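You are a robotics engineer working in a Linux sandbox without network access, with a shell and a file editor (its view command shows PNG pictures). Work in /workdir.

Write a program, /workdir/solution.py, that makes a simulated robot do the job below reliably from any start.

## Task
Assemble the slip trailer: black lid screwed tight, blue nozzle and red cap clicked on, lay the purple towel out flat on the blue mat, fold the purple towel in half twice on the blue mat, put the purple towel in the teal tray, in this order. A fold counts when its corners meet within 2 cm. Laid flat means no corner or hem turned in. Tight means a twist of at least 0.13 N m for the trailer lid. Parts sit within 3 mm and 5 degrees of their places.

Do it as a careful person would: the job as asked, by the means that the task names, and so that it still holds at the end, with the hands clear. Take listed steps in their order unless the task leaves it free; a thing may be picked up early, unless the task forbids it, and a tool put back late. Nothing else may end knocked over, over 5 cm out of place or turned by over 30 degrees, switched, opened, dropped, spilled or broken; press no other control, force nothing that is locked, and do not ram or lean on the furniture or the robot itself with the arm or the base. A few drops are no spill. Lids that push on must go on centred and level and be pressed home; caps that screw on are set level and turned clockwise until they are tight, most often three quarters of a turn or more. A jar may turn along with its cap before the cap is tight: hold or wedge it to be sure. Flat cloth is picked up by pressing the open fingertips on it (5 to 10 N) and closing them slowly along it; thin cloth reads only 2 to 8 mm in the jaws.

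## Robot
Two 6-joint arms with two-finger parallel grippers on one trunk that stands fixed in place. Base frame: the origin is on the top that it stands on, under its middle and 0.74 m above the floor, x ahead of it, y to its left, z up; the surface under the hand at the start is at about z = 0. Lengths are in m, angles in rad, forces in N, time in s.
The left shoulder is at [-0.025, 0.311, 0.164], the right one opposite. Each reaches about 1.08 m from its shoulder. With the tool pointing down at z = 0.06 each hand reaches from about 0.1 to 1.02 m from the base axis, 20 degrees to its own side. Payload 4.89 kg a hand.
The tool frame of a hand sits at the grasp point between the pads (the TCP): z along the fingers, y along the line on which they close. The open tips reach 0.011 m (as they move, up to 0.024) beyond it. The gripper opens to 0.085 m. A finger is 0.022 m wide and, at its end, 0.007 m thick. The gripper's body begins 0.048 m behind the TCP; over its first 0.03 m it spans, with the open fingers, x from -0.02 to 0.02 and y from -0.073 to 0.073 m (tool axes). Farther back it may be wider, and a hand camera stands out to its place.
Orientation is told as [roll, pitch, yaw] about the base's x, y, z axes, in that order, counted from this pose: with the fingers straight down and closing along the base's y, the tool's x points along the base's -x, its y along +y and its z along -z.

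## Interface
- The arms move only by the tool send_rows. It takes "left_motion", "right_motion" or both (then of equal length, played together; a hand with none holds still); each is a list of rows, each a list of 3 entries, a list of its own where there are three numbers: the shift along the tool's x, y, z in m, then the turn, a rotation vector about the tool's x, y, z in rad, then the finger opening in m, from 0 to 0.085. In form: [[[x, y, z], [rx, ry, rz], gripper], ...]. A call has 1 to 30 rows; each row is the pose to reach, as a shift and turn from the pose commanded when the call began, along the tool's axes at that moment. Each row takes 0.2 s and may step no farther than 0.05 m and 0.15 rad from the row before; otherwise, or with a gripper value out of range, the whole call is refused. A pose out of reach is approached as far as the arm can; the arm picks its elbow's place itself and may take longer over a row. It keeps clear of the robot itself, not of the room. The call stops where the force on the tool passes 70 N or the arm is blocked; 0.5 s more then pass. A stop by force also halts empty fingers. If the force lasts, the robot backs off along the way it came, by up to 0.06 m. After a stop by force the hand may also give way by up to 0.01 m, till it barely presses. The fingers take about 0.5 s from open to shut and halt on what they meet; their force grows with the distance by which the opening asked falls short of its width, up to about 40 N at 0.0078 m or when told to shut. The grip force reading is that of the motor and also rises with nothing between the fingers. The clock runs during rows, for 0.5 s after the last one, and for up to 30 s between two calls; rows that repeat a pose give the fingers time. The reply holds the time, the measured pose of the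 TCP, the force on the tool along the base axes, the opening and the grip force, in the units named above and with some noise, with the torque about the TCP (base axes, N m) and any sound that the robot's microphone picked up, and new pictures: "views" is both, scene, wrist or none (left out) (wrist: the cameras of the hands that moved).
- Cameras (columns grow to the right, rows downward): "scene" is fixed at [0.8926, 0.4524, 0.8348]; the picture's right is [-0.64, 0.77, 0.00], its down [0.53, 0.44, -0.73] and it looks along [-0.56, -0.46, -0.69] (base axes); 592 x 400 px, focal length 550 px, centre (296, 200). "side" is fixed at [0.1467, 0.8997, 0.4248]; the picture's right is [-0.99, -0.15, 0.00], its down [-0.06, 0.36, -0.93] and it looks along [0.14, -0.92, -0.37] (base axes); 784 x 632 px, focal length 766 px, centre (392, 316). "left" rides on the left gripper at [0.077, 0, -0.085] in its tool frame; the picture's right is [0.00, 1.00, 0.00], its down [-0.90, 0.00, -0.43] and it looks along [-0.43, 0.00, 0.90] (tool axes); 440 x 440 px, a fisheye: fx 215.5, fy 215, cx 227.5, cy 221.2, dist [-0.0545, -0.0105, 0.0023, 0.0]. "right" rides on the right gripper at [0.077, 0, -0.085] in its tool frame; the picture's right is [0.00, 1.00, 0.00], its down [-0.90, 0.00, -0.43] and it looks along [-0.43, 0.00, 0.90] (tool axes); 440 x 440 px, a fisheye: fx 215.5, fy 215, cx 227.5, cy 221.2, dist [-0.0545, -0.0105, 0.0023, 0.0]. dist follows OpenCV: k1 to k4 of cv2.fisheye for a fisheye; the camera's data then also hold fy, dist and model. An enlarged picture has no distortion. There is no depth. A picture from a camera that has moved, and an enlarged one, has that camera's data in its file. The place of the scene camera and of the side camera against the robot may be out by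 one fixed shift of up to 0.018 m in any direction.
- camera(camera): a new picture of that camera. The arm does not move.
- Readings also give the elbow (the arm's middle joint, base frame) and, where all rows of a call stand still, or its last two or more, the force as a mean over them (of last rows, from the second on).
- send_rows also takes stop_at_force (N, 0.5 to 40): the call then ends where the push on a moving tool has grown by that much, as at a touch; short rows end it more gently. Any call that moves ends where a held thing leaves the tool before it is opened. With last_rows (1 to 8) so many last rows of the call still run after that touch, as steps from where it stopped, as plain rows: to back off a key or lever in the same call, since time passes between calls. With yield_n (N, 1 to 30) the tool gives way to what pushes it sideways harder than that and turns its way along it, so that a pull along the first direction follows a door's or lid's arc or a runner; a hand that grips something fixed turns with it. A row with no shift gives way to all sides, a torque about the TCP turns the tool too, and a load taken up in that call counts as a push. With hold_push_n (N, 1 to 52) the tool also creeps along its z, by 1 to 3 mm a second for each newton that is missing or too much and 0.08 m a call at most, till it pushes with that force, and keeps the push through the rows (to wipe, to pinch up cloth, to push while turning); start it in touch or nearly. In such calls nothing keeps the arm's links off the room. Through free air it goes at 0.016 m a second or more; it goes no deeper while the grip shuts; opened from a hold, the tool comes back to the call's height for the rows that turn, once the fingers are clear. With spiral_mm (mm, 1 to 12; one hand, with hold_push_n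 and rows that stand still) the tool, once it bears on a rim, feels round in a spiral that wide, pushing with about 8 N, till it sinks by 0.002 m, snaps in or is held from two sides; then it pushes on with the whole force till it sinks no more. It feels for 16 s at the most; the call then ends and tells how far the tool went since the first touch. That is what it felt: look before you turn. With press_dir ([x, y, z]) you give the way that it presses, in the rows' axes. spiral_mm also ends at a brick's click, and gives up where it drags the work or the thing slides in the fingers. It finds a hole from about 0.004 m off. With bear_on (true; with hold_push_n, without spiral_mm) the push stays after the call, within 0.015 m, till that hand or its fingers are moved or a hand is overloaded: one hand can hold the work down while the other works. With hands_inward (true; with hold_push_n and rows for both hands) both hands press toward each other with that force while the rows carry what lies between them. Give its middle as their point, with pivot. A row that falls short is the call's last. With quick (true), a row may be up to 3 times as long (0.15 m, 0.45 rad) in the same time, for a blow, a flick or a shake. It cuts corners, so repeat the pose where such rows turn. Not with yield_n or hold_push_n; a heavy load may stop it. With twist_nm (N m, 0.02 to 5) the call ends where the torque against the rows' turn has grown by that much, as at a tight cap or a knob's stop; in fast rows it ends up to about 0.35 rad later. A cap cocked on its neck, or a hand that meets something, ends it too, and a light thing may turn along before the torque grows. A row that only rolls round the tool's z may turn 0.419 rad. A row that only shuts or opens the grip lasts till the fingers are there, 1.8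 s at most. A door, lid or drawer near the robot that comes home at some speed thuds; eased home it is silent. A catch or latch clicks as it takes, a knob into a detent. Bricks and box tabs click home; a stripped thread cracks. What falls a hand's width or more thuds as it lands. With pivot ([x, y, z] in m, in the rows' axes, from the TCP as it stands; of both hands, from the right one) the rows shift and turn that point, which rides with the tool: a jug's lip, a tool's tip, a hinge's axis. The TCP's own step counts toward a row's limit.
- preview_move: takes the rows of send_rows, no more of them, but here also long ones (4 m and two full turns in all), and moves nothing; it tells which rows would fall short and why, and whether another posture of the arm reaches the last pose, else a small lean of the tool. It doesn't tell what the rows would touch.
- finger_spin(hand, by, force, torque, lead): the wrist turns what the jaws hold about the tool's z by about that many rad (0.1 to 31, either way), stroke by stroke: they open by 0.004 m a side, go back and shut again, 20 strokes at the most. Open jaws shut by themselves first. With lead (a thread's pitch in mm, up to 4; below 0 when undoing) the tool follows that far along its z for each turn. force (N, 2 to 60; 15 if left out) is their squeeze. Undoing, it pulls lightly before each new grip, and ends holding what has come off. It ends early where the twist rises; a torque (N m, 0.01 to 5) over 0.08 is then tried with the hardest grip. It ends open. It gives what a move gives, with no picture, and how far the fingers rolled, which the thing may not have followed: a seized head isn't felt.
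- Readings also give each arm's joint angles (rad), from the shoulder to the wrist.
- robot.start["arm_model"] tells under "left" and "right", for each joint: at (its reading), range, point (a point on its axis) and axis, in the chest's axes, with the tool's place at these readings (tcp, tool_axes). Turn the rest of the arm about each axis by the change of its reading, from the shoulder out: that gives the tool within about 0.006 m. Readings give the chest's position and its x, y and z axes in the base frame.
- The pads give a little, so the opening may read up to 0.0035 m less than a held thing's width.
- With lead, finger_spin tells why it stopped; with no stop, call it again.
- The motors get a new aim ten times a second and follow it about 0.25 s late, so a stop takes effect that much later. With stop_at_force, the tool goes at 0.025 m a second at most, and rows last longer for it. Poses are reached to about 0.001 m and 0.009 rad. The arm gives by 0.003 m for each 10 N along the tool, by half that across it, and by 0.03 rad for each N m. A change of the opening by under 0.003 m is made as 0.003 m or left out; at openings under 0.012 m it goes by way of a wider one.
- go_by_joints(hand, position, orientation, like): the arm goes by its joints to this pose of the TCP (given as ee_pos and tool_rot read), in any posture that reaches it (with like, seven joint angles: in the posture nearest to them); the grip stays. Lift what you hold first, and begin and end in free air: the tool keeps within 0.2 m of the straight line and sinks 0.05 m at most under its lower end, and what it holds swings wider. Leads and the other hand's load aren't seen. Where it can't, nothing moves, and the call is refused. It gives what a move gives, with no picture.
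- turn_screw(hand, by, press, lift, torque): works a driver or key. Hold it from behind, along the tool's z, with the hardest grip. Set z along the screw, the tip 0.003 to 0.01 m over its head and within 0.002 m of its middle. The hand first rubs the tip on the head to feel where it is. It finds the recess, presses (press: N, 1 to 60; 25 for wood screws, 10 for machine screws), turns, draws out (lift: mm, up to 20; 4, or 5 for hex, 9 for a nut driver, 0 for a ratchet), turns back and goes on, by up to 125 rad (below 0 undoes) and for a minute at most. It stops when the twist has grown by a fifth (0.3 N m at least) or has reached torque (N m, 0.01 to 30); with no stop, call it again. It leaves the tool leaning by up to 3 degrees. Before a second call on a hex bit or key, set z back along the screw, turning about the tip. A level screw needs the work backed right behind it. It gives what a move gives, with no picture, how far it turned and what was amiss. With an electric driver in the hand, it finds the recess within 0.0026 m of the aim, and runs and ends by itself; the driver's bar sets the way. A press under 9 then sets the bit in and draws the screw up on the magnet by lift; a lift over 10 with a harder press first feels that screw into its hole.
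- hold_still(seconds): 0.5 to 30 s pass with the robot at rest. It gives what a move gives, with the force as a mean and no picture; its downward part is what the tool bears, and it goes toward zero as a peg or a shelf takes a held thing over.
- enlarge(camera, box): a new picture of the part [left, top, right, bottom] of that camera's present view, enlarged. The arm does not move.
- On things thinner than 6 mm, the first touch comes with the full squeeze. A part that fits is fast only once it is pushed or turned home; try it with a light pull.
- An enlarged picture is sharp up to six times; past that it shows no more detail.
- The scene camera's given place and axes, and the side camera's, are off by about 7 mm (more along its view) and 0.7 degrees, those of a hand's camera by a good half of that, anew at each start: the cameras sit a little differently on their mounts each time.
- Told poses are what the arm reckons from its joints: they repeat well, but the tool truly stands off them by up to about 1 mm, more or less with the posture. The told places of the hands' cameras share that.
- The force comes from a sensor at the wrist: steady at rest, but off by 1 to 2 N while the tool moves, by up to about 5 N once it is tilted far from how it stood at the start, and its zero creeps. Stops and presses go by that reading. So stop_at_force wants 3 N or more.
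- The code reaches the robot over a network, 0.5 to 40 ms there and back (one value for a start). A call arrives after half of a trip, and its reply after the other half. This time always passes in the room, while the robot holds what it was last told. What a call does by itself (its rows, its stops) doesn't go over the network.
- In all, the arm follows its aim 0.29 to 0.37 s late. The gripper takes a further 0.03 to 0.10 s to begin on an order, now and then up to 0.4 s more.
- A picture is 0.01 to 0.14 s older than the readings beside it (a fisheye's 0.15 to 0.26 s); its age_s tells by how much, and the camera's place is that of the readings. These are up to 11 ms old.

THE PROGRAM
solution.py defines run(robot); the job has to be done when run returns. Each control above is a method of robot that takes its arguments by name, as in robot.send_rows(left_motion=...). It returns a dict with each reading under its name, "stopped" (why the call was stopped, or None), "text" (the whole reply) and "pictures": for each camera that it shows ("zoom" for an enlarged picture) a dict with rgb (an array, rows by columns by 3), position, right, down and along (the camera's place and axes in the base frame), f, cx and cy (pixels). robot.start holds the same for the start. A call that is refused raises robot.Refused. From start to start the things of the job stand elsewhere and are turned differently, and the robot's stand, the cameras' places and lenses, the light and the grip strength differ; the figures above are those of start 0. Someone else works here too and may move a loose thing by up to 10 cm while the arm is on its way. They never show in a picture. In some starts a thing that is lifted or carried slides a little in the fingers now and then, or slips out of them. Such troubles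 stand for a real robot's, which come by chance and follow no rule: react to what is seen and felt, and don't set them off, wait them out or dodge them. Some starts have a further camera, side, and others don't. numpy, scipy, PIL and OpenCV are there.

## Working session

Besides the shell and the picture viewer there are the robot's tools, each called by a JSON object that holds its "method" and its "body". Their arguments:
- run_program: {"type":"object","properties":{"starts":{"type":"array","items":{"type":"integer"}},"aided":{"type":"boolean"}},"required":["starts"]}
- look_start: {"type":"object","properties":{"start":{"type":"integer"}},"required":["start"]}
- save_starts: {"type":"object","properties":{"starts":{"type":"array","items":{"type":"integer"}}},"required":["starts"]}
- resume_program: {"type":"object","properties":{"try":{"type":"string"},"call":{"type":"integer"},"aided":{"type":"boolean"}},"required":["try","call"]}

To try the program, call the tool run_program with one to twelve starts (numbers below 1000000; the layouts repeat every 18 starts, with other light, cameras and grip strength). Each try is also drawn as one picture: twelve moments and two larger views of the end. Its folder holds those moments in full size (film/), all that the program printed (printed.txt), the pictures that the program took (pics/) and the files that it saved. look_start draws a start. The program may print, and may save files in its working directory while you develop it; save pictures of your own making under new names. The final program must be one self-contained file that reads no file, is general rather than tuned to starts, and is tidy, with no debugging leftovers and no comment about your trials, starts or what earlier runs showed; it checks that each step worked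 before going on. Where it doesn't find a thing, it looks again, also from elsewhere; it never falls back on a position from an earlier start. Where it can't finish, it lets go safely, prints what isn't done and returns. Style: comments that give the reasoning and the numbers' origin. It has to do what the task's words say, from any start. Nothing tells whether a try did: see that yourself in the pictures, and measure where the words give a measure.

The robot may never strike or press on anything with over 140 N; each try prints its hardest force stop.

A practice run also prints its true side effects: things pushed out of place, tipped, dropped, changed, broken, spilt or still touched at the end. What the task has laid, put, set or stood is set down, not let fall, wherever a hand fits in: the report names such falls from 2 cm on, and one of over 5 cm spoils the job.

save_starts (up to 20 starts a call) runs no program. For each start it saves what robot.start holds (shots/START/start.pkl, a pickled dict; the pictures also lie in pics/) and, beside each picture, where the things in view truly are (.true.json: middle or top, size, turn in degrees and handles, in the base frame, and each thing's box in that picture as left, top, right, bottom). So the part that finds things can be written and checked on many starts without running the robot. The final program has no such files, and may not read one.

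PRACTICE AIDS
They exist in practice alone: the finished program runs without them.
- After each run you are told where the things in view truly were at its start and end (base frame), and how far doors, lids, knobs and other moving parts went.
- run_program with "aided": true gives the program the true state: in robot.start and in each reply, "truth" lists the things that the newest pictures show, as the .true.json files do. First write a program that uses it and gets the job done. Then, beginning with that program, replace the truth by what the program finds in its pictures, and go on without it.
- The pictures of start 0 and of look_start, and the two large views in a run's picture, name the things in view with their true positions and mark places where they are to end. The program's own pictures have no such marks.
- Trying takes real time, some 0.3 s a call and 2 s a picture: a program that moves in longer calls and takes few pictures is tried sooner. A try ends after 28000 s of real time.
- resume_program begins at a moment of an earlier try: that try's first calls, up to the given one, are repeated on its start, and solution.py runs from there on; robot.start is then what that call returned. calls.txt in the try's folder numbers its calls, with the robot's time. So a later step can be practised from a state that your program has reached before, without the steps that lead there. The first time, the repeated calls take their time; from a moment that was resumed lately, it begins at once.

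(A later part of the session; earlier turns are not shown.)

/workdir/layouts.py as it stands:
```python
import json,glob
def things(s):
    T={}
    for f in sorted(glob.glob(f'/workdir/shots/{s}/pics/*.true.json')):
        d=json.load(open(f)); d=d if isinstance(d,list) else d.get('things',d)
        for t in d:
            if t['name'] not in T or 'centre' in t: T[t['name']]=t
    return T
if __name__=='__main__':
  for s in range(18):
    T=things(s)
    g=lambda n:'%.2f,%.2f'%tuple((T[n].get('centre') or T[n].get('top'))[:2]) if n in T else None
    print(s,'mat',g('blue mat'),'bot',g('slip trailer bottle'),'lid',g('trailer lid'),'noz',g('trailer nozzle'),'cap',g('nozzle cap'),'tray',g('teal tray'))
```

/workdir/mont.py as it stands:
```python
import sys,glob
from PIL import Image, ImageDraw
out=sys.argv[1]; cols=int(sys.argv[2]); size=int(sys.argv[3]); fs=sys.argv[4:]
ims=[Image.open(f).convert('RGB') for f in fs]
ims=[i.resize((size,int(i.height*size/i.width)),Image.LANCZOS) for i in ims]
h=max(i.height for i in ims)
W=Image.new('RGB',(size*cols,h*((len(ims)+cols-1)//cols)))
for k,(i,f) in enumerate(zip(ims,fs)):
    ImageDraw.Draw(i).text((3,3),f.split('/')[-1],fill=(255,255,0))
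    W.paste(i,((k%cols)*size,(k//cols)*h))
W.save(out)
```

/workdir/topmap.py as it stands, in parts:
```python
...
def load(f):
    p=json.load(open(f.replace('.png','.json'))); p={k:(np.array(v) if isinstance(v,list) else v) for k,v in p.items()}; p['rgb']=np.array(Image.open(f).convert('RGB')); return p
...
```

View /workdir/start0/pics/000_scene.png

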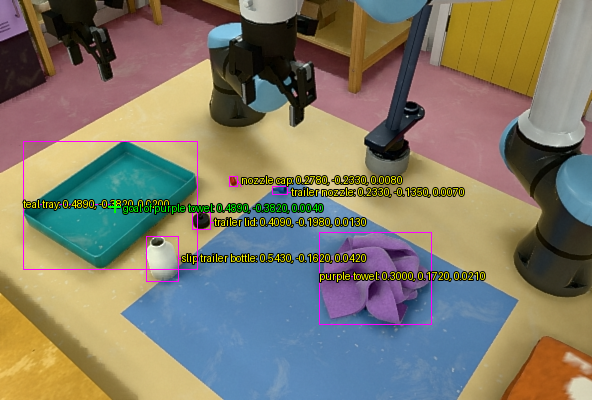

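View /workdir/start0/pics/000_right.png

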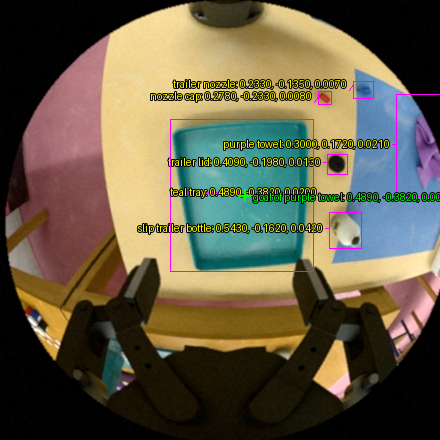

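```bash
cd /workdir
python3 layouts.py; ls exp runs | head -120; cat shots/0/pics/000_right.true.json | head -150
```

```text
0 mat 0.42,0.12 bot 0.54,-0.16 lid 0.41,-0.20 noz 0.23,-0.14 cap 0.28,-0.23 tray 0.49,-0.38
1 mat 0.37,0.12 bot 0.51,-0.19 lid 0.21,-0.18 noz 0.34,-0.22 cap 0.25,-0.23 tray 0.42,-0.41
2 mat 0.42,0.12 bot 0.58,-0.18 lid 0.36,-0.21 noz 0.22,-0.27 cap 0.49,-0.17 tray 0.45,-0.41
3 mat 0.42,0.12 bot 0.50,-0.19 lid 0.40,-0.20 noz 0.35,-0.17 cap 0.30,-0.20 tray 0.42,-0.40
4 mat 0.37,0.07 bot 0.43,-0.23 lid 0.15,-0.22 noz 0.31,-0.23 cap 0.50,-0.23 tray 0.36,-0.45
5 mat 0.37,0.07 bot 0.23,-0.22 lid 0.55,-0.23 noz 0.39,-0.25 cap 0.48,-0.27 tray 0.34,-0.44
6 mat 0.42,0.03 bot 0.62,-0.28 lid 0.45,-0.26 noz 0.36,-0.27 cap 0.52,-0.31 tray 0.34,-0.50
7 mat 0.42,0.07 bot 0.56,-0.21 lid 0.44,-0.24 noz 0.34,-0.24 cap 0.18,-0.23 tray 0.36,-0.43
8 mat 0.42,0.17 bot 0.58,-0.12 lid 0.16,-0.07 noz 0.24,-0.15 cap 0.45,-0.11 tray 0.53,-0.34
9 mat 0.42,0.12 bot 0.58,-0.18 lid 0.48,-0.20 noz 0.27,-0.23 cap 0.36,-0.19 tray 0.41,-0.39
10 mat 0.37,0.03 bot 0.56,-0.27 lid 0.43,-0.29 noz 0.37,-0.29 cap 0.27,-0.33 tray 0.32,-0.50
11 mat 0.42,0.12 bot 0.30,-0.18 lid 0.52,-0.19 noz 0.21,-0.28 cap 0.46,-0.17 tray 0.50,-0.40
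12 mat 0.37,0.07 bot 0.41,-0.20 lid 0.56,-0.23 noz 0.27,-0.26 cap 0.48,-0.23 tray 0.46,-0.42
13 mat 0.37,0.03 bot 0.55,-0.27 lid 0.44,-0.27 noz 0.28,-0.29 cap 0.17,-0.29 tray 0.31,-0.51
14 mat 0.37,0.07 bot 0.38,-0.23 lid 0.24,-0.28 noz 0.18,-0.21 cap 0.11,-0.27 tray 0.41,-0.45
15 mat 0.37,0.17 bot 0.12,-0.09 lid 0.21,-0.16 noz 0.50,-0.14 cap 0.31,-0.17 tray 0.32,-0.35
16 mat 0.42,0.12 bot 0.53,-0.17 lid 0.41,-0.20 noz 0.26,-0.17 cap 0.47,-0.21 tray 0.33,-0.40
17 mat 0.42,0.03 bot 0.58,-0.32 lid 0.44,-0.27 noz 0.35,-0.26 cap 0.32,-0.33 tray 0.37,-0.48
exp:
claimed
common.py
e1.py
e10.py
e11.py
e12.py
e13.py
e14.py
e15.py
e16.py
e17.py
e18.py
e19.py
e2.py
e20.py
e21.py
e22.py
e23.py
e24.py
e25.py
e26.py
e27.py
e28.py
e29.py
e3.py
e30.py
e4.py
e5.py
e6.py
e7.py
e8.py
e9.py
queue.json

runs:
002_start2
003_start2
004_start2
005_start2
006_start2
007_start2
008_start2
009_start2
010_start2
011_start2
012_start0
012_start11
012_start3
012_start9
013_start0
014_start0
015_start0
016_start0
017_start0
018_start0
019_start0
020_start0
021_start0
022_start0
023_start0
024_start0
025_start0
026_start0
027_start0
028_start0
028_start11
028_start18
028_start2
028_start3
028_start9
029_start0
029_start13
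029_start15
029_start4
029_start6
029_start8
030_start0
030_start11
030_start18
030_start2
030_start3
030_start9
031_start11
032_start11
033_start11
034_start11
035_start11
036_start11
037_start11
038_start11
039_start11
{"time_s": 0.0, "things": [{"name": "slip trailer bottle", "centre": [0.543, -0.162, 0.042], "size": [0.052, 0.052, 0.084], "yaw": 14.0, "tilt": 0, "foot_top_z": [0.0, 0.084], "box": [329, 212, 361, 248]}, {"name": "trailer lid", "centre": [0.409, -0.198, 0.013], "size": [0.035, 0.035, 0.025], "yaw": -108.0, "tilt": 0, "foot_top_z": [0.0, 0.025], "box": [327, 154, 347, 174]}, {"name": "trailer nozzle", "centre": [0.233, -0.135, 0.007], "size": [0.018, 0.018, 0.034], "yaw": -75.0, "tilt": 107, "foot_top_z": [-0.007, 0.021], "box": [353, 81, 373, 98]}, {"name": "nozzle cap", "centre": [0.278, -0.233, 0.008], "size": [0.015, 0.015, 0.02], "yaw": 59.0, "tilt": 90, "foot_top_z": [0.0, 0.015], "box": [318, 91, 331, 104]}, {"name": "purple towel", "centre": [0.3, 0.172, 0.021], "corners": [[0.402, 0.115, 0.003], [0.369, 0.257, 0.012], [0.239, 0.245, 0.012], [0.239, 0.075, 0.003]], "top_z": 0.062, "own_corners": [[0.219, 0.154, 0.003], [0.323, 0.248, 0.004], [0.432, 0.155, 0.003], [0.239, 0.075, 0.003]], "lies_open": 0.29, "box": [396, 94, 451, 196]}, {"name": "blue mat", "top": [0.42, 0.125, 0.0], "size": [0.55, 0.48], "yaw": -90.0}, {"name": "teal tray", "top": [0.489, -0.382, 0.004], "size": [0.218, 0.278], "yaw": -85.0}, {"name": "teal tray", "centre": [0.489, -0.382, 0.02], "size": [0.29, 0.23, 0.04], "yaw": 5.0, "tilt": 0, "foot_top_z": [0.0, 0.04], "box": [170, 119, 313, 271]}]}
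```

```bash
cd /workdir; cat > /tmp/a.py <<'E'
import pickle,numpy as np
np.set_printoptions(precision=3,suppress=True,linewidth=200)
for s in range(18):
    d=pickle.load(open(f'shots/{s}/start.pkl','rb'))
    r=d['pictures']['right']
    from scipy.spatial.transform import Rotation as Rot
    R=Rot.from_euler('xyz',d['right_tool_rot']).as_matrix()@np.diag([-1,1,-1.])
    print(s,d['left_ee_pos'],d['left_tool_rot'][2],d['right_ee_pos'],d['right_tool_rot'][2],list(d['pictures'])[3:],r['f'],r['cx'],r['cy'],R.T@(np.array(r['position'])-d['right_ee_pos']),R.T@np.array(r['along']))
print({k:v for k,v in r.items() if k!='rgb'}); print(d.keys()); print(d['arm_model']['right'])
E
python3 /tmp/a.py; python3 mont.py v/m.png 6 300 shots/{0..17}/pics/000_left.png; ls runs/00[2-9]*/pics | head -80
```

```text
0 [0.3882, -0.0047, 0.3631] 0.0 [0.4351, -0.4145, 0.3046] 0.0 ['side'] 215.5 227.5 221.2 [ 0.077  0.001 -0.085] [-0.428 -0.001  0.904]
1 [0.385, -0.0519, 0.3598] -0.002 [0.4276, -0.5967, 0.2753] 0.0 ['side'] 215.5 227.5 221.2 [ 0.077 -0.    -0.084] [-0.431  0.001  0.902]
2 [0.3852, -0.0525, 0.3475] 0.0 [0.4401, -0.5482, 0.3431] -0.002 ['side'] 215.5 227.5 221.2 [ 0.076  0.    -0.085] [-0.431  0.     0.902]
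3 [0.5604, 0.0013, 0.3064] -0.002 [0.4492, -0.4797, 0.2981] -0.002 ['side'] 215.5 227.5 221.2 [ 0.077  0.    -0.084] [-0.43   0.     0.903]
4 [0.561, -0.0141, 0.3141] 0.0 [0.4279, -0.4617, 0.3538] -0.002 ['side'] 215.5 227.5 221.2 [ 0.078  0.001 -0.084] [-0.433  0.     0.901]
5 [0.5607, -0.0097, 0.3354] 0.0 [0.4076, -0.5966, 0.3014] 0.0 ['side'] 215.5 227.5 221.2 [ 0.077  0.001 -0.085] [-0.429  0.001  0.903]
6 [0.3876, -0.026, 0.3646] 0.0 [0.4495, -0.4856, 0.3092] 0.0 ['side'] 215.5 227.5 221.2 [ 0.077  0.001 -0.085] [-0.429  0.001  0.903]
7 [0.386, -0.0459, 0.3304] 0.002 [0.4127, -0.4271, 0.3313] 0.0 ['side'] 215.5 227.5 221.2 [ 0.077 -0.001 -0.085] [-0.43  -0.     0.903]
8 [0.5604, 0.0133, 0.3455] -0.002 [0.5078, -0.3874, 0.3436] -0.002 ['side'] 215.5 227.5 221.2 [ 0.078  0.    -0.084] [-0.429  0.001  0.903]
9 [0.5611, -0.0126, 0.3303] 0.0 [0.5048, -0.6032, 0.3134] 0.0 ['side'] 215.5 227.5 221.2 [ 0.077  0.001 -0.085] [-0.428 -0.001  0.904]
10 [0.4712, -0.0571, 0.2633] 0.002 [0.416, -0.6094, 0.3542] 0.002 ['side'] 215.5 227.5 221.2 [ 0.077 -0.001 -0.085] [-0.43  -0.002  0.903]
11 [0.3837, -0.0591, 0.3565] 0.0 [0.4487, -0.4719, 0.3506] 0.0 ['side'] 215.5 227.5 221.2 [ 0.078  0.    -0.081] [-0.43  -0.001  0.903]
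12 [0.561, -0.0012, 0.3098] 0.0 [0.496, -0.5846, 0.2982] 0.0 ['side'] 215.5 227.5 221.2 [ 0.077  0.001 -0.084] [-0.431  0.001  0.902]
13 [0.3849, -0.0521, 0.3388] 0.0 [0.6535, -0.2824, 0.2725] 0.0 ['side'] 215.5 227.5 221.2 [ 0.076  0.    -0.084] [-0.431 -0.     0.902]
14 [0.561, -0.0305, 0.3344] 0.002 [0.4212, -0.611, 0.2851] 0.0 ['side'] 215.5 227.5 221.2 [ 0.077 -0.    -0.085] [-0.43  -0.     0.903]
15 [0.5605, 0.0313, 0.2685] 0.0 [0.5287, -0.4806, 0.2696] 0.0 ['side'] 215.5 227.5 221.2 [ 0.076  0.001 -0.084] [-0.43   0.     0.903]
16 [0.5602, 0.031, 0.3394] 0.0 [0.5379, -0.5995, 0.296] 0.0 ['side'] 215.5 227.5 221.2 [ 0.076 -0.    -0.085] [-0.43  -0.     0.903]
17 [0.3879, -0.0003, 0.3665] 0.0 [0.4417, -0.608, 0.2806] 0.0 ['side'] 215.5 227.5 221.2 [ 0.076 -0.001 -0.085] [-0.429 -0.001  0.903]
{'position': array([ 0.365, -0.609,  0.365]), 'right': array([0.002, 1.   , 0.   ]), 'down': array([ 0.902, -0.002,  0.431]), 'along': array([ 0.431, -0.001, -0.902]), 'f': 215.5, 'cx': 227.5, 'cy': 221.2, 'fy': 215.0, 'dist': array([-0.054, -0.011,  0.002,  0.   ]), 'model': 'fisheye', 'age_s': 0.209}
dict_keys(['stopped', 'text', 'time', 'left_ee_pos', 'left_tool_rot', 'left_contact_force', 'left_torque', 'left_finger_gap', 'left_finger_force', 'left_joint angles', 'left_elbow', 'right_ee_pos', 'right_tool_rot', 'right_contact_force', 'right_torque', 'right_finger_gap', 'right_finger_force', 'right_joint angles', 'right_elbow', 'chest position', 'chest axes', 'pictures', 'arm_model'])
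{'at': [-0.77824, -0.19897, 0.0, 1.91864, 1.72089, 1.57027, -0.77824], 'range': [[-2.96706, 2.96706], [-1.65806, 1.95477], [0.0, 0.0], [0.03491, 2.86234], [-1.15192, 4.76475], [-2.96706, 2.96706], [-3.05433, 3.05433]], 'point': [[0.06, -0.42, 0.0], [0.1569, -0.3217, 0.0], [0.1569, -0.3217, 0.0], [0.0051, -0.356, 0.4167], [0.2812, -0.6282, 0.3585], [0.3703, -0.5378, 0.3585], [0.4417, -0.608, 0.2586]], 'axis': [[0.0, 0.0, 1.0], [0.7021, 0.7121, 0.0], [0.0, 0.0, 0.0], [0.7021, 0.7121, 0.0], [-0.7021, -0.7121, 0.0], [-0.7121, 0.7021, -0.0013], [0.0013, -0.0005, -1.0]], 'slides': [False, False, False, False, False, False, False], 'tcp': [0.4418, -0.6081, 0.1166], 'tool_axes': [[-1.0, 0.0002, -0.0013], [0.0002, 1.0, -0.0005], [0.0013, -0.0005, -1.0]]}
runs/002_start2/pics:
000_left.json
000_left.png
000_right.json
000_right.png
000_scene.json
000_scene.png
000_side.json
000_side.png
006_right.json
006_right.png
007_zoom.json
007_zoom.png
012_zoom.json
012_zoom.png
017_zoom.json
017_zoom.png
022_right.json
022_right.png
023_zoom.json
023_zoom.png
028_zoom.json
028_zoom.png
033_zoom.json
033_zoom.png
038_right.json
038_right.png
039_zoom.json
039_zoom.png
044_zoom.json
044_zoom.png
049_zoom.json
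049_zoom.png
054_right.json
054_right.png
055_zoom.json
055_zoom.png
060_zoom.json
060_zoom.png
065_zoom.json
065_zoom.png
069_left.json
069_left.png
070_zoom.json
070_zoom.png

runs/003_start2/pics:
000_left.json
000_left.png
000_right.json
000_right.png
000_scene.json
000_scene.png
000_side.json
000_side.png
003_zoom.json
003_zoom.png
007_zoom.json
007_zoom.png
009_zoom.json
009_zoom.png
010_scene.json
010_scene.png
012_scene.json
012_scene.png
013_side.json
013_side.png
017_scene.json
017_scene.png
018_side.json
018_side.png
022_scene.json
022_scene.png
023_side.json
023_side.png
026_left.json
026_left.png

runs/004_start2/pics:
000_left.json
```

View /workdir/v/m.png

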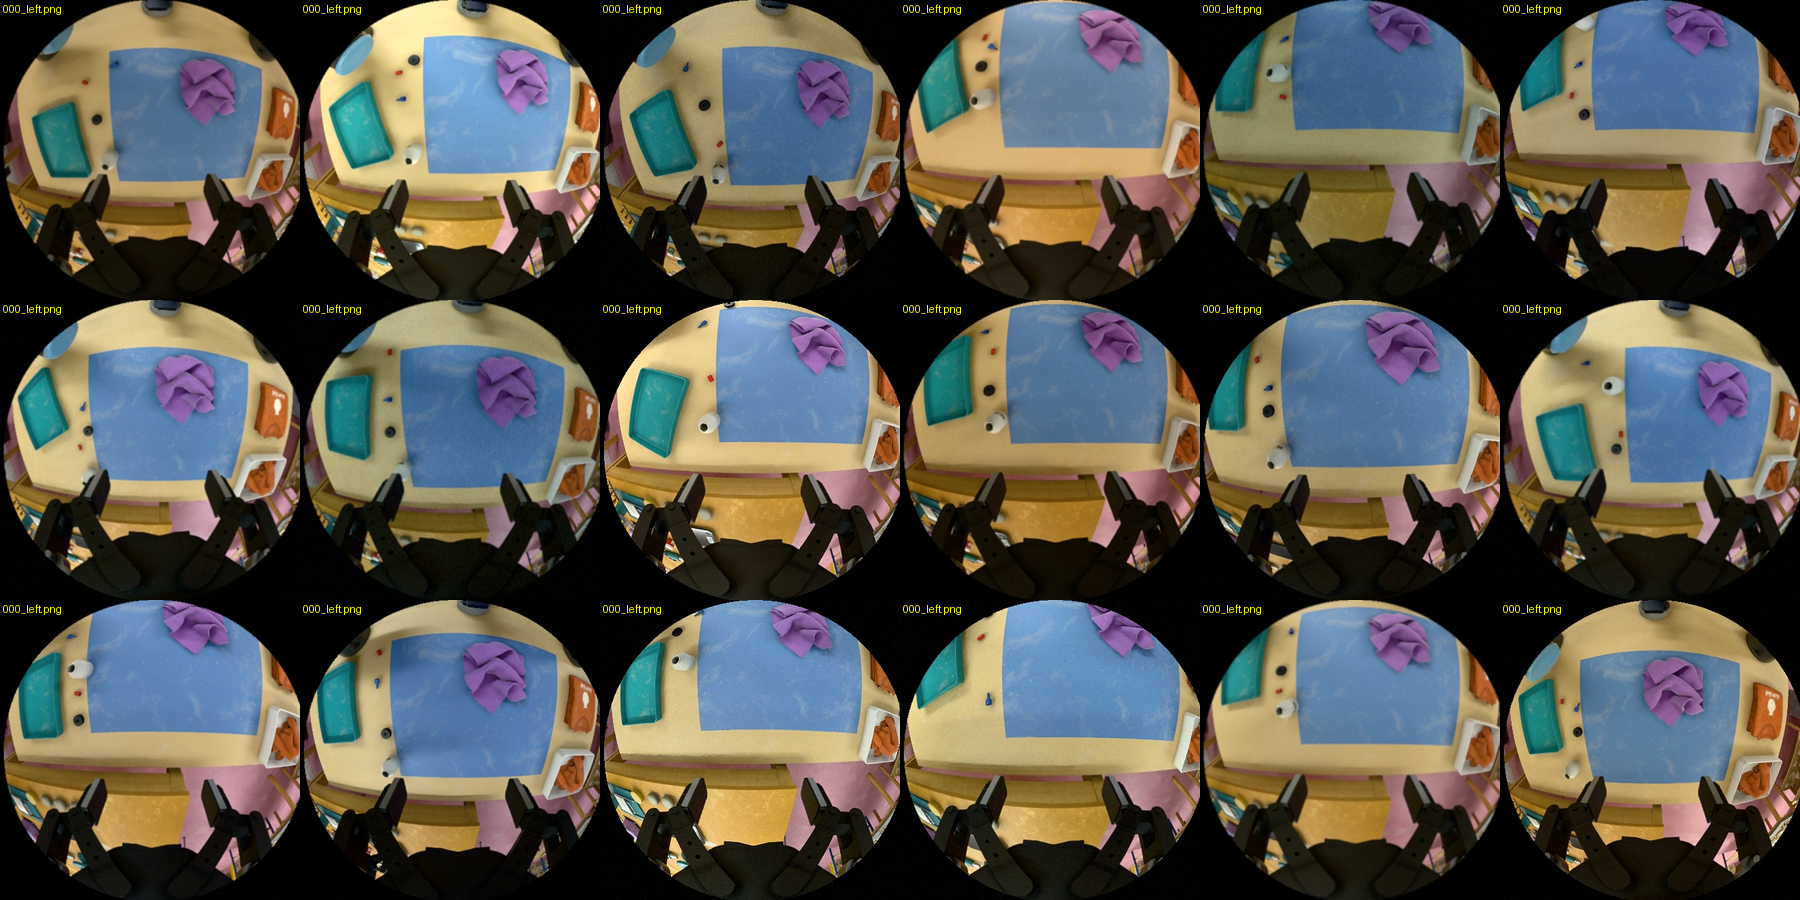

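```bash
cd /workdir; cat runs/002_start2/pics/006_right.json; echo; cat runs/002_start2/pics/007_zoom.json; echo; cat runs/002_start2/pics/012_zoom.json; echo; cat runs/002_start2/calls.txt | head -30; cat exp/e1.py | head -40; python3 mont.py v/m.png 5 380 runs/002_start2/pics/*zoom.png runs/003_start2/pics/*zoom.png
```

```text
{"position": [0.5579, -0.1753, 0.2312], "right": [0.0008, 1.0, -0.0019], "down": [0.9899, -0.0005, 0.1412], "along": [0.1412, -0.002, -0.9899], "f": 215.5, "cx": 227.5, "cy": 221.2, "fy": 215.0, "dist": [-0.0545, -0.0105, 0.0023, 0.0], "model": "fisheye", "age_s": 0.187}
{"position": [0.5579, -0.1753, 0.2312], "right": [0.0008, 1.0, -0.0019], "down": [0.9899, -0.0005, 0.1412], "along": [0.1412, -0.002, -0.9899], "f": 734.7, "cx": 221.8, "cy": 247.9, "age_s": 0.187}
{"position": [0.5704, -0.3, 0.1857], "right": [-0.9974, 0.0721, 0.004], "down": [0.0558, 0.7342, 0.6766], "along": [0.0458, 0.6751, -0.7364], "f": 734.7, "cx": 221.8, "cy": 247.9, "age_s": 0.205}
1 2.5 s send_rows
2 3.9 s send_rows
3 6.7 s send_rows
4 7.7 s send_rows
5 7.7 s camera
6 7.7 s enlarge
7 8.8 s send_rows
8 12.0 s send_rows
9 13.0 s send_rows
10 13.0 s enlarge
11 14.0 s send_rows
12 19.4 s send_rows
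13 20.5 s send_rows
14 20.5 s enlarge
15 21.5 s send_rows
16 24.7 s send_rows
17 26.1 s send_rows
18 26.1 s camera
19 26.1 s enlarge
20 27.6 s send_rows
21 30.8 s send_rows
22 32.2 s send_rows
23 32.2 s enlarge
24 33.6 s send_rows
25 39.0 s send_rows
26 40.5 s send_rows
27 40.5 s enlarge
28 41.9 s send_rows
29 45.1 s send_rows
30 46.5 s send_rows
def run(robot):
    import os; print(os.getcwd(), os.listdir('.'), os.path.exists('/workdir/src'))
    b=Bot(robot); print(robot.start['truth'])
    T={n:truth(robot.start,n) for n in ('slip trailer bottle','trailer lid','trailer nozzle','nozzle cap')}
    b.move('left',[0.4,0.3,0.35])
    print(b.last['text'])
    for n,t in T.items():
        c=np.array(t['centre'])
        for yaw,pitch in ((0,0.3),(1.5,-0.3),(-1.5,-0.3)):
            R=down(yaw,pitch)
            p=c-R[:,2]*(0.04+(0.05 if 'bottle' in n else 0))
            b.move('right',[b.cmd['right'][0][0],b.cmd['right'][0][1],0.2])
            b.move('right',[p[0],p[1],0.2],R)
            b.move('right',p,R)
            pic=b.pic('right') if yaw==0 else None
            pp,RR=b.cmd['right']
            cam=dict(robot.start['pictures']['right']); cam['position']=pp+RR@np.array([0.077,0,-0.085]); cam['right']=RR[:,1]; cam['down']=RR@np.array([-0.903,0,-0.43]); cam['along']=RR@np.array([-0.43,0,0.903])
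            u=project(cam,c); w=60 if 'bottle' in n else 40
            z=b.zoom('right',[u[0]-w,u[1]-w,u[0]+w,u[1]+w])
            print({k:(v if k!='rgb' else v.shape) for k,v in z.items()})
    b.move('right',[0.4,-0.3,0.3],down())
    b.move('left',[0.33,0.17,0.2])
    b.pic('left')
    z=b.zoom('left',[100,40,360,300])
    print({k:(v if k!='rgb' else v.shape) for k,v in z.items()})
```

View /workdir/v/m.png

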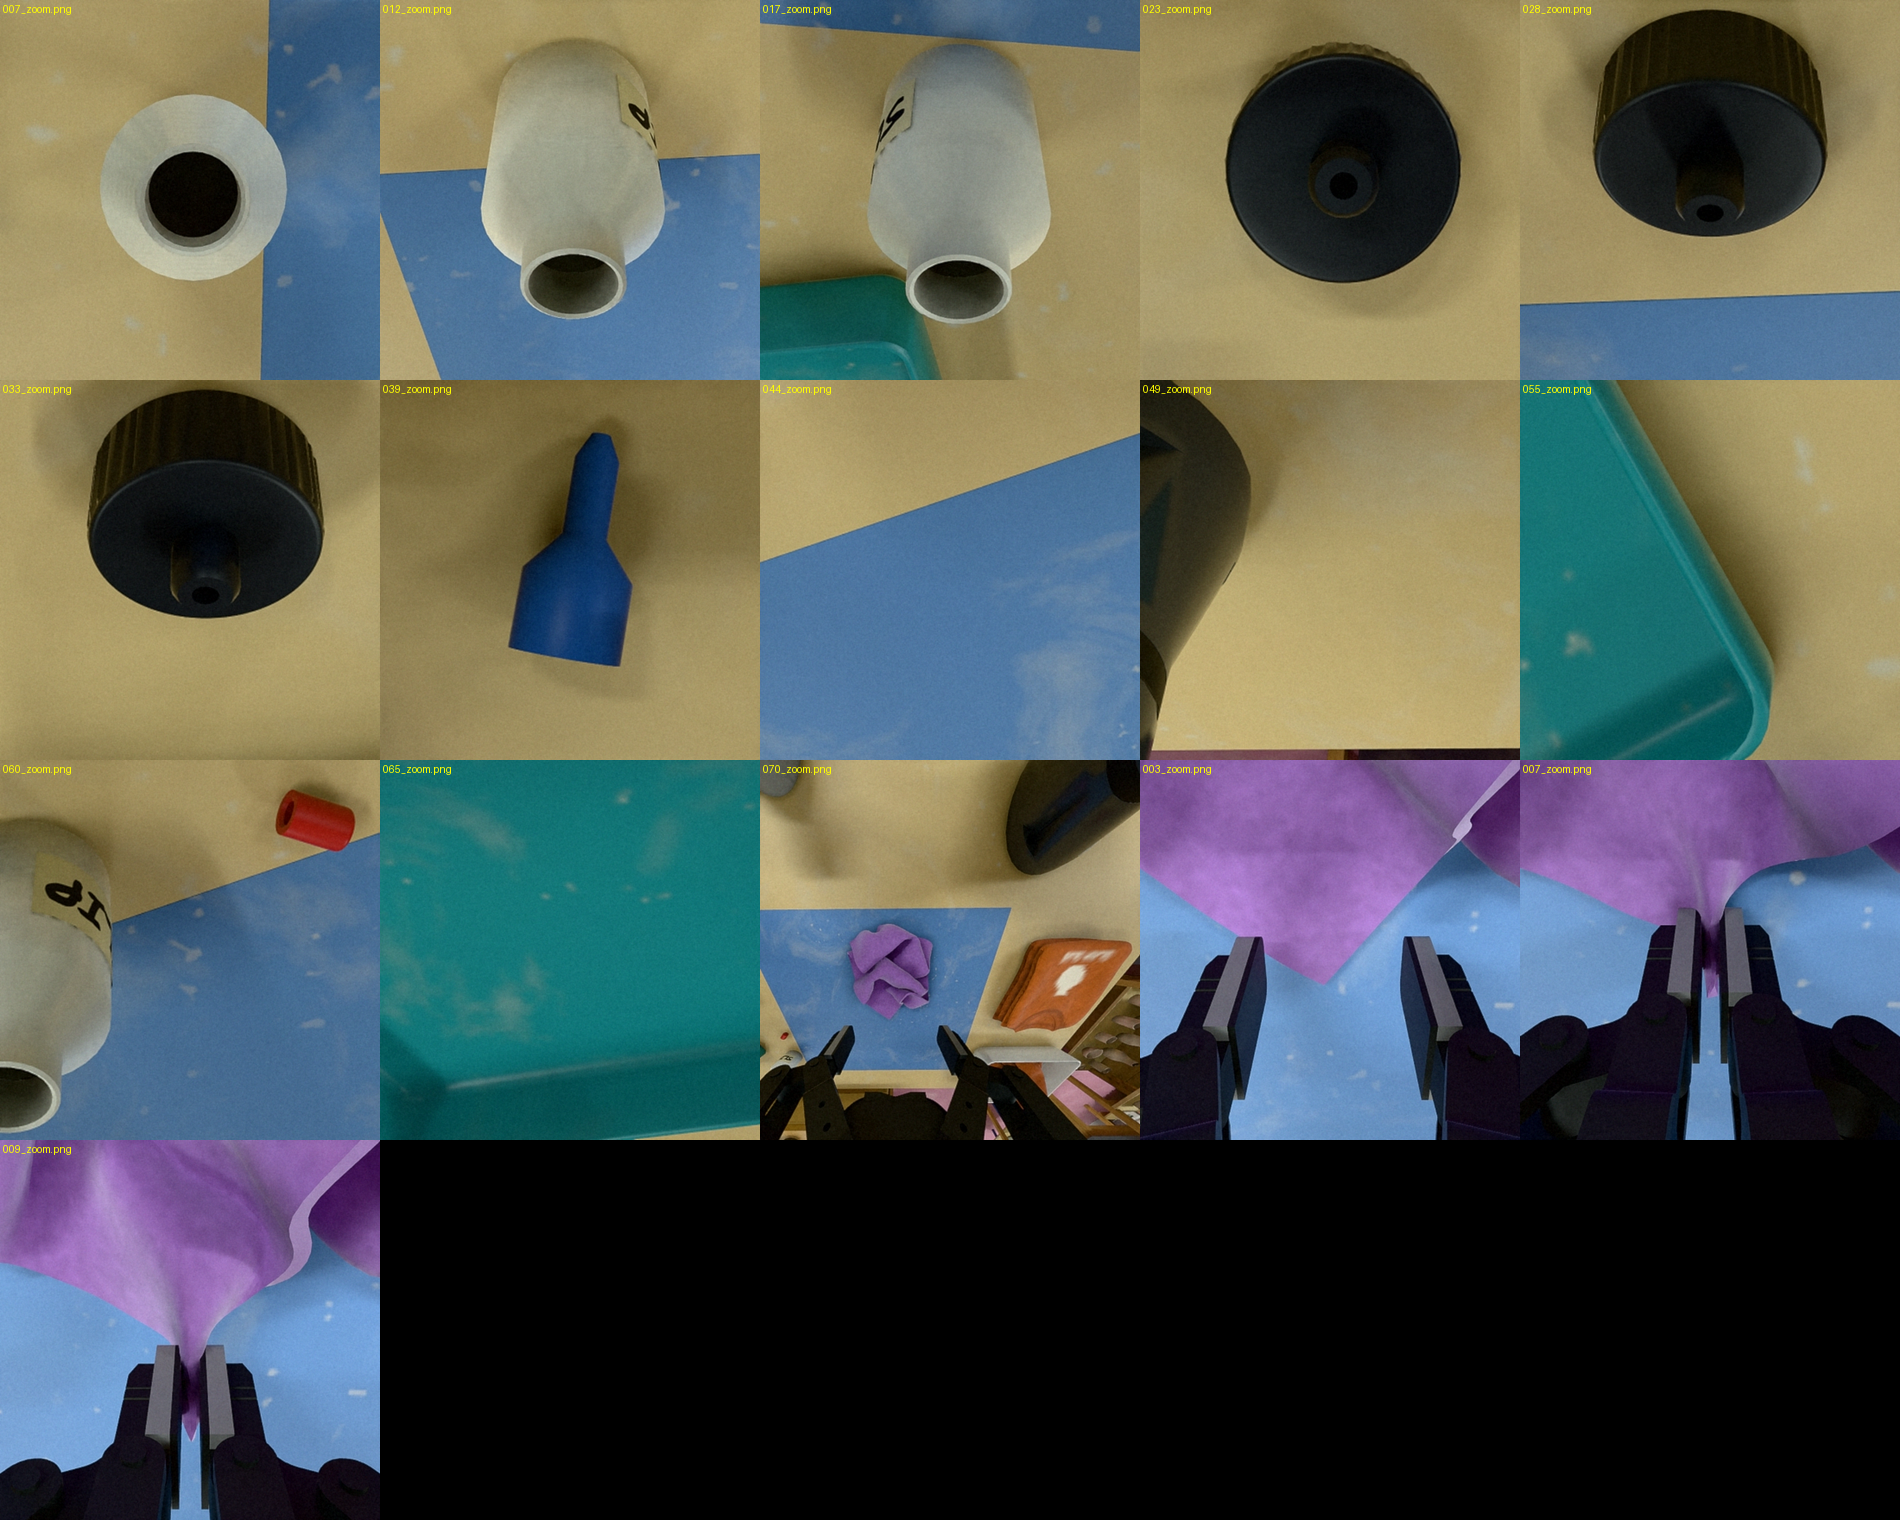

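```bash
cd /workdir; for r in 008 009 010 011; do echo "== $r"; sed -n '/^def run/,$p' runs/${r}_start2/solution.py; done; cat runs/009_start2/printed.txt | cut -c1-170 | tail -32; ls runs/037_start11/pics
```

```text
== 008
def run(robot):
    b=Bot(robot); h='right'
    ol=b.log; b.log=lambda k: ol(k) if k=='right' else None
    p=b.p(h)
    b.move(h,p+V(0,0,0.003),g=0.0)
    b.move(h,g=0.046,hold=1)
    b.path({h:[(p,down(0.3),None),(p,down(3.0),None)]})
    b.move(h,g=0.0,hold=1)
    n=0
    for k in range(18):
        twist(b,h,0.3,0.0,n=6,hold=3,hold_push_n=25,twist_nm=0.2)
        if abs(b.last['right_torque'][2])>0.08 or b.last['stopped']:
            tt(b); n+=1
        if n>=4: break
== 009
def run(robot):
    b=Bot(robot); h='right'
    ol=b.log; b.log=lambda k: ol(k) if k=='right' else None
    tt(b)
    for k in range(9):
        twist(b,h,0.25,0.0,n=3,hold=0,hold_push_n=40,twist_nm=0.4)
        tt(b)
== 010
def run(robot):
    b=Bot(robot); h='right'
    p=b.p(h); B=V(0.585,-0.174,0)
    b.rel({h:[((0,0,0.012),0.0)]})
    b.move(h,g=0.046,hold=1)
    b.move(h,B+V(0,0,0.0965),down(-0.5)); b.move(h,B+V(0,0,0.0965),down(np.pi/2+0.3))
    R=down(-np.pi/2+0.4,-0.98); f=flat(R[:,2]); f=unit(f); G=B-0.008*f+V(0,0,0.047)
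    b.path({'left':[(B+V(-0.1,0.25,0.2),R,0.085),(G-0.08*f,None,None)]})
    b.move('left',G,R,step=0.01,stop_at_force=5)
    b.move('left',g=0.0,hold=2)
    b.move(h,g=0.0,hold=1)
    b.pic('side'); tt(b)
    ol=b.log; b.log=lambda k: ol(k) if k=='right' else None
    twist(b,h,-0.8,0.0,n=8); tt(b)
    for k in range(11):
        twist(b,h,0.12,0.0,n=1,hold=0)
        tt(b)
        if abs(b.last['right_torque'][2])>0.6: break
== 011
def run(robot):
    b=Bot(robot); h='right'
    B=V(0.585,-0.174,0)
    b.rel({h:[((0,0,0.0185),0.0)]})
    b.move(h,g=0.046,hold=1); b.move(h,b.p(h)+V(0,0,0.1))
    travel(b,h,V(0.2,-0.85,0.3),down(-1.3))
    N=V(0.222,-0.265,0); y=math.radians(170); d=V(math.cos(y),math.sin(y),0)
    travel(b,'left',N-0.008*d+V(0,0,0.05),down(y-np.pi),0.04)
    b.zoom_at('left',N,40); tt(b,None)
    b.move('left',N-0.008*d+V(0,0,tip(0.017)+0.0015),down(y-np.pi)); b.move('left',g=0,hold=2)
    b.zoom_at('left',N,50); tt(b,None)
    travel(b,'left',V(0.5,0.0,tip(0.017)+0.002),down(0.6),z=0.06); b.move('left',g=0.04,hold=2)
    travel(b,'left',V(0.35,0.45,0.3),down())
    travel(b,h,V(0.5,0.0,0.08),down(0.6),0.04)
    b.zoom_at(h,V(0.5,0,0),40); tt(b,None); t=truth(b.tr,'trailer nozzle')
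    y=math.radians(t['yaw']); d=V(math.cos(y),math.sin(y),0); ti=math.radians(t['tilt']); ax=d*math.sin(ti)+UP*math.cos(ti)
    base=V(*t['centre'][:2],0.0074)-0.017*ax
    p,R=pickpose(flat(base),y,math.radians(25),0.0198,0.017)
    b.move(h,p+V(0,0,0.02),R); b.move(h,p,R); b.move(h,g=0,hold=2); b.zoom_at(h,base,55); tt(b,None)
    p,R=b.pose(h)
    insert(b,h,R.T@(base-p),R.T@ax,B,0.096,'nozzle')
    travel(b,h,V(0.487,-0.168,0.1),down(0.3),0.04,z=0.22)
    b.zoom_at(h,V(0.487,-0.168,0),30); tt(b,None)
[('bottle', [0.581, -0.174, 0.042], -100.0, 0), ('er lid', [0.581, -0.174, 0.083], -136.0, 0)]
r t 87.6 [0.582, -0.1749, 0.0965] [0.0, -0.005, -0.85] F [-3.5, -2.8, 38.6] T [0.0, 0.46, 0.02] gap 0.0344 39.8 
[('bottle', [0.581, -0.174, 0.042], -100.0, 0), ('er lid', [0.581, -0.174, 0.083], -150.0, 0)]
r t 88.8 [0.5822, -0.1749, 0.0964] [-0.002, -0.004, -1.1] F [-2.5, -2.6, 39.6] T [-0.05, 0.39, 0.05] gap 0.0344 39.3 
[('bottle', [0.582, -0.173, 0.042], -100.0, 0), ('er lid', [0.582, -0.173, 0.083], -165.0, 0)]
r t 90.1 [0.5818, -0.1748, 0.0963] [0.004, -0.005, -1.346] F [-2.2, -2.9, 38.6] T [-0.03, 0.3, 0.11] gap 0.0344 39.4 
[('bottle', [0.582, -0.173, 0.042], -101.0, 0), ('er lid', [0.582, -0.173, 0.083], -179.0, 0)]
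r t 91.3 [0.582, -0.1746, 0.0962] [0.0, -0.003, -1.595] F [-2.8, -2.7, 38.7] T [-0.01, 0.37, 0.14] gap 0.0344 39.9 
[('bottle', [0.582, -0.173, 0.042], -103.0, 0), ('er lid', [0.582, -0.173, 0.083], 167.0, 0)]
r t 92.9 [0.5828, -0.1749, 0.0961] [0.005, 0.004, -1.841] F [-0.8, -0.5, 38.2] T [-0.05, 0.1, 0.12] gap 0.0344 40.2 
[('bottle', [0.584, -0.173, 0.042], -117.0, 0), ('er lid', [0.583, -0.173, 0.083], 153.0, 0)]
r t 94.6 [0.583, -0.1749, 0.0961] [0.007, 0.009, -2.094] F [-1.4, -0.6, 39.5] T [-0.01, 0.2, 0.14] gap 0.0344 40.1 
[('bottle', [0.584, -0.173, 0.042], -131.0, 0), ('er lid', [0.584, -0.173, 0.083], 138.0, 0)]
r t 95.8 [0.583, -0.1749, 0.0961] [0.007, 0.01, -2.342] F [-1.0, -0.8, 39.4] T [-0.05, 0.23, 0.2] gap 0.0344 39.4 
[('bottle', [0.584, -0.173, 0.042], -146.0, 0), ('er lid', [0.584, -0.173, 0.083], 124.0, 0)]
r t 97.0 [0.5829, -0.1747, 0.0961] [0.005, 0.014, -2.592] F [0.4, -1.6, 38.8] T [-0.04, 0.15, 0.16] gap 0.0344 39.2 
[('bottle', [0.585, -0.174, 0.042], -160.0, 0), ('er lid', [0.584, -0.174, 0.083], 110.0, 0)]
r t 98.3 [0.583, -0.175, 0.096] [0.003, 0.013, -2.841] F [0.7, -0.7, 39.8] T [-0.08, 0.08, 0.18] gap 0.0344 39.4 
[('bottle', [0.585, -0.174, 0.042], -174.0, 0), ('er lid', [0.585, -0.174, 0.083], 96.0, 0)]
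082_left.json
082_left.png
083_left.json
083_left.png
090_scene.json
090_scene.png
091_zoom.json
091_zoom.png
092_right.json
092_right.png
095_right.json
095_right.png
096_zoom.json
096_zoom.png
101_right.json
101_right.png
102_zoom.json
102_zoom.png
107_right.json
107_right.png
108_zoom.json
108_zoom.png
```

```bash
cd /workdir; cat runs/011_start2/printed.txt | cut -c1-200 | tail -42; sed -n '/^def pickpose/,/^def run/p' runs/011_start2/solution.py; sed -n '/^def run/,$p' runs/007_start2/solution.py
```

```text
   T [('er lid', [0.581, -0.174, 0.083], 95.0, 0), ('nozzle', [0.587, -0.164, 0.141], 95.0, 26), ('le cap', [0.487, -0.168, 0.008], 136.0, 90)]
r t 150.4 [0.5913, -0.1547, 0.1148] [0.04, 1.394, 1.353] F [-1.6, 2.3, 2.0] T [0.26, -0.11, 0.33] gap 0.0177 39.7 
   T [('er lid', [0.581, -0.174, 0.083], 95.0, 0), ('nozzle', [0.588, -0.165, 0.124], 94.0, 27), ('le cap', [0.487, -0.168, 0.008], 136.0, 90)]
r t 152.8 [0.5905, -0.1537, 0.102] [-0.007, 1.395, 1.316] F [-2.2, 2.6, 3.5] T [0.3, -0.08, 0.38] gap 0.0177 39.7 STOP
   >> ["stopped in row 9 (right hand): the force on the tool changed by as much as was asked; the commanded pose now lies on the row's line, as far along as t"]
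   base z 0.08670633106944631
r t 153.6 [0.5906, -0.1537, 0.1018] [-0.005, 1.394, 1.316] F [-2.1, 2.6, 5.5] T [0.25, -0.08, 0.37] gap 0.0177 39.9 
   base z 0.08650633106944632
r t 154.4 [0.5906, -0.1537, 0.1016] [-0.005, 1.398, 1.318] F [-2.0, 2.3, 8.3] T [0.2, -0.06, 0.38] gap 0.0177 39.5 
   base z 0.08630633106944631
r t 155.2 [0.5906, -0.1537, 0.1015] [-0.004, 1.4, 1.319] F [-2.1, 2.5, 11.3] T [0.12, -0.04, 0.4] gap 0.0177 39.8 
   base z 0.08620633106944632
r t 156.0 [0.5904, -0.1536, 0.1012] [-0.002, 1.402, 1.319] F [-1.9, 2.7, 14.5] T [0.05, -0.01, 0.39] gap 0.0177 40.5 
   base z 0.08590633106944631
r t 156.8 [0.5904, -0.1536, 0.1012] [-0.002, 1.402, 1.319] F [-1.7, 2.3, 14.7] T [0.07, -0.01, 0.35] gap 0.0177 39.6 
   base z 0.08590633106944631
r t 157.6 [0.5904, -0.1536, 0.1011] [-0.002, 1.403, 1.321] F [-1.8, 2.6, 17.8] T [-0.01, 0.01, 0.37] gap 0.0177 39.6 
   base z 0.08580633106944631
r t 158.5 [0.5904, -0.1538, 0.101] [0.0, 1.405, 1.323] F [-1.8, 3.2, 21.3] T [-0.09, 0.02, 0.36] gap 0.0177 40.3 
   base z 0.08570633106944632
r t 159.3 [0.5904, -0.1536, 0.1008] [-0.002, 1.408, 1.321] F [-1.9, 2.9, 24.6] T [-0.15, 0.04, 0.37] gap 0.0177 39.5 
   base z 0.08550633106944631
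r t 160.1 [0.5904, -0.1539, 0.1008] [-0.002, 1.408, 1.321] F [-1.8, 4.1, 27.9] T [-0.18, 0.07, 0.37] gap 0.0177 39.7 
   base z 0.08550633106944631
r t 160.9 [0.5905, -0.1538, 0.1009] [-0.003, 1.412, 1.321] F [-1.8, 3.0, 31.4] T [-0.29, 0.1, 0.37] gap 0.0177 39.7 
   base z 0.08560633106944632
r t 161.7 [0.5905, -0.1541, 0.1008] [-0.002, 1.414, 1.321] F [-1.9, 4.5, 34.6] T [-0.34, 0.12, 0.39] gap 0.0177 40.3 
   base z 0.08550633106944631
r t 162.5 [0.5905, -0.1538, 0.1007] [-0.002, 1.417, 1.321] F [-2.0, 2.9, 38.0] T [-0.41, 0.14, 0.39] gap 0.0177 39.7 
   base z 0.08540633106944631
r t 163.3 [0.5905, -0.1541, 0.1006] [-0.002, 1.419, 1.323] F [-1.8, 4.5, 41.3] T [-0.46, 0.16, 0.37] gap 0.0177 40.4 
   base z 0.08530633106944631
   T [('er lid', [0.582, -0.175, 0.083], 95.0, 0), ('nozzle', [0.587, -0.164, 0.11], 95.0, 28), ('le cap', [0.487, -0.168, 0.008], 136.0, 90)]
r t 164.2 [0.5904, -0.1542, 0.101] [0.002, 1.407, 1.325] F [-1.5, 4.3, 22.1] T [-0.23, 0.07, 0.32] gap 0.0177 40.2 
r t 165.0 [0.5904, -0.154, 0.1014] [-0.002, 1.401, 1.321] F [-1.7, 2.7, 12.1] T [-0.04, -0.01, 0.32] gap 0.0177 40.2 
r t 165.8 [0.5904, -0.1542, 0.1016] [-0.004, 1.398, 1.319] F [-2.0, 2.6, 8.5] T [0.0, -0.03, 0.37] gap 0.0177 40.3 
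r t 167.4 [0.5903, -0.1542, 0.1018] [0.0, 1.4, 1.321] F [-1.8, 2.9, 1.5] T [0.15, -0.08, 0.36] gap 0.0403 0.0 
r t 168.5 [0.6022, -0.1068, 0.1088] [-0.002, 1.396, 1.321] F [-1.5, 2.9, 1.5] T [0.15, -0.08, 0.33] gap 0.0403 0.2 
   T [('er lid', [0.581, -0.175, 0.083], 95.0, 0), ('nozzle', [0.641, -0.181, 0.007], 70.0, 105), ('le cap', [0.487, -0.168, 0.008], 136.0, 90)]
   q [ 0.2595  0.015   1.8848  0.      1.5708 -0.0405]
r t 173.3 [0.4863, -0.1677, 0.1003] [-0.003, 0.003, 0.297] F [-0.4, -0.8, 0.0] T [0.12, -0.04, -0.01] gap 0.0403 0.0 
   T [('er lid', [0.581, -0.175, 0.083], 95.0, 0), ('nozzle', [0.641, -0.181, 0.007], 70.0, 105), ('le cap', [0.487, -0.168, 0.008], 136.0, 90)]
def pickpose(c,yaw,al,uL,g):
    # c: point on the table under the part's base centre; tip direction yaw
    d=V(math.cos(yaw),math.sin(yaw),0); R=down(yaw+np.pi,-al)
    R=down(yaw+np.pi,-al); Lc=c+d*uL+V(0,0,0.001)
    return Lc-R[:,0]*0.011-R[:,2]*tip(g),R
def insert(b,h,base,axis_local,B,zs,name):
    # base: base centre in tool frame; axis_local
    yaw=-np.pi/2-0.25; f=V(math.cos(yaw),math.sin(yaw),0)
    th=math.atan2(axis_local[0],-axis_local[2])
    R=down(yaw+np.pi,th); print('axis',R@axis_local,'tilt',math.degrees(th))
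    P=lambda z:B+V(0,0,z)-R@base
    travel(b,h,P(zs+0.03),R,z=0.2); b.move(h,P(zs+0.02),R)
    b.zoom_at(h,B+V(0,0,zs+0.015),55); tt(b,None)
    b.move(h,P(zs+0.004),R); b.zoom_at(h,B+V(0,0,zs+0.01),55); tt(b,None); b.pic('side')
    b.move(h,P(zs-0.03),R,step=0.002,stop_at_force=4); print('   base z',(b.p(h)+R@base)[2])
    for k in range(14):
        b.rel({h:[((0,0,-0.001),0.0)]}); print('   base z',(b.p(h)+R@base)[2])
        if b.last[h+'_contact_force'][2]>38: break
    b.zoom_at(h,B+V(0,0,zs+0.01),55); tt(b,None)
    for k in range(3):
        F=b.last[h+'_contact_force'][2]
        if F>3: b.rel({h:[((0,0,0.00015*F),0.0)]})
    b.move(h,g=0.04,hold=1)
    b.move(h,b.p(h)-R[:,2]*0.05); b.zoom_at(h,B+V(0,0,zs+0.01),45); tt(b,None)
def run(robot):
def run(robot):
    b=Bot(robot); h='right'
    L=flat(truth(robot.start,'trailer lid')['centre']); B=flat(truth(robot.start,'slip trailer bottle')['centre'])
    ol=b.log; b.log=lambda k: ol(k) if k=='right' else None
    b.move('left',V(0.45,0.3,0.3))
    b.path({h:[(L+V(0,0,0.2),down(1.5),0.055),(L+V(0,0,0.03),None,None)]})
    b.move(h,L+V(0,0,0.01),down(1.5),stop_at_force=3,step=0.004); print('tip',tip(0.055))
    b.move(h,L+V(0,0,tip(0.033)+0.003),down(1.5))
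    b.move(h,g=0.0,hold=2)
    b.path({h:[(L+V(0,0,0.13),None,None),(B+V(0,0,0.13),down(3.1),None)]})
    b.move(h,B+V(0,0,0.116),down(3.1))
    b.move('left',B+V(-0.02,0.17,0.12),down(-np.pi/2,-0.6)); b.zoom_at('left',B+V(0,0,0.08),50)
    b.move(h,B+V(0,0,0.085),down(3.1),stop_at_force=4,step=0.003); b.zoom_at('left',B+V(0,0,0.08),50)
    b.move(h,b.p(h)+V(0,0,-0.001),down(3.1))
    for k in range(11):
        twist(b,h,0.5,0.0,hold=2,hold_push_n=15,twist_nm=0.25)
        if k%3==0: b.zoom_at('left',B+V(0,0,0.08),50)
        if b.last['stopped']: break
    b.call('hold_still',seconds=0.5)
    b.zoom_at('left',B+V(0,0,0.08),50)
    print([t for t in b.tr['truth'] if 'trailer' in t['name']])
```

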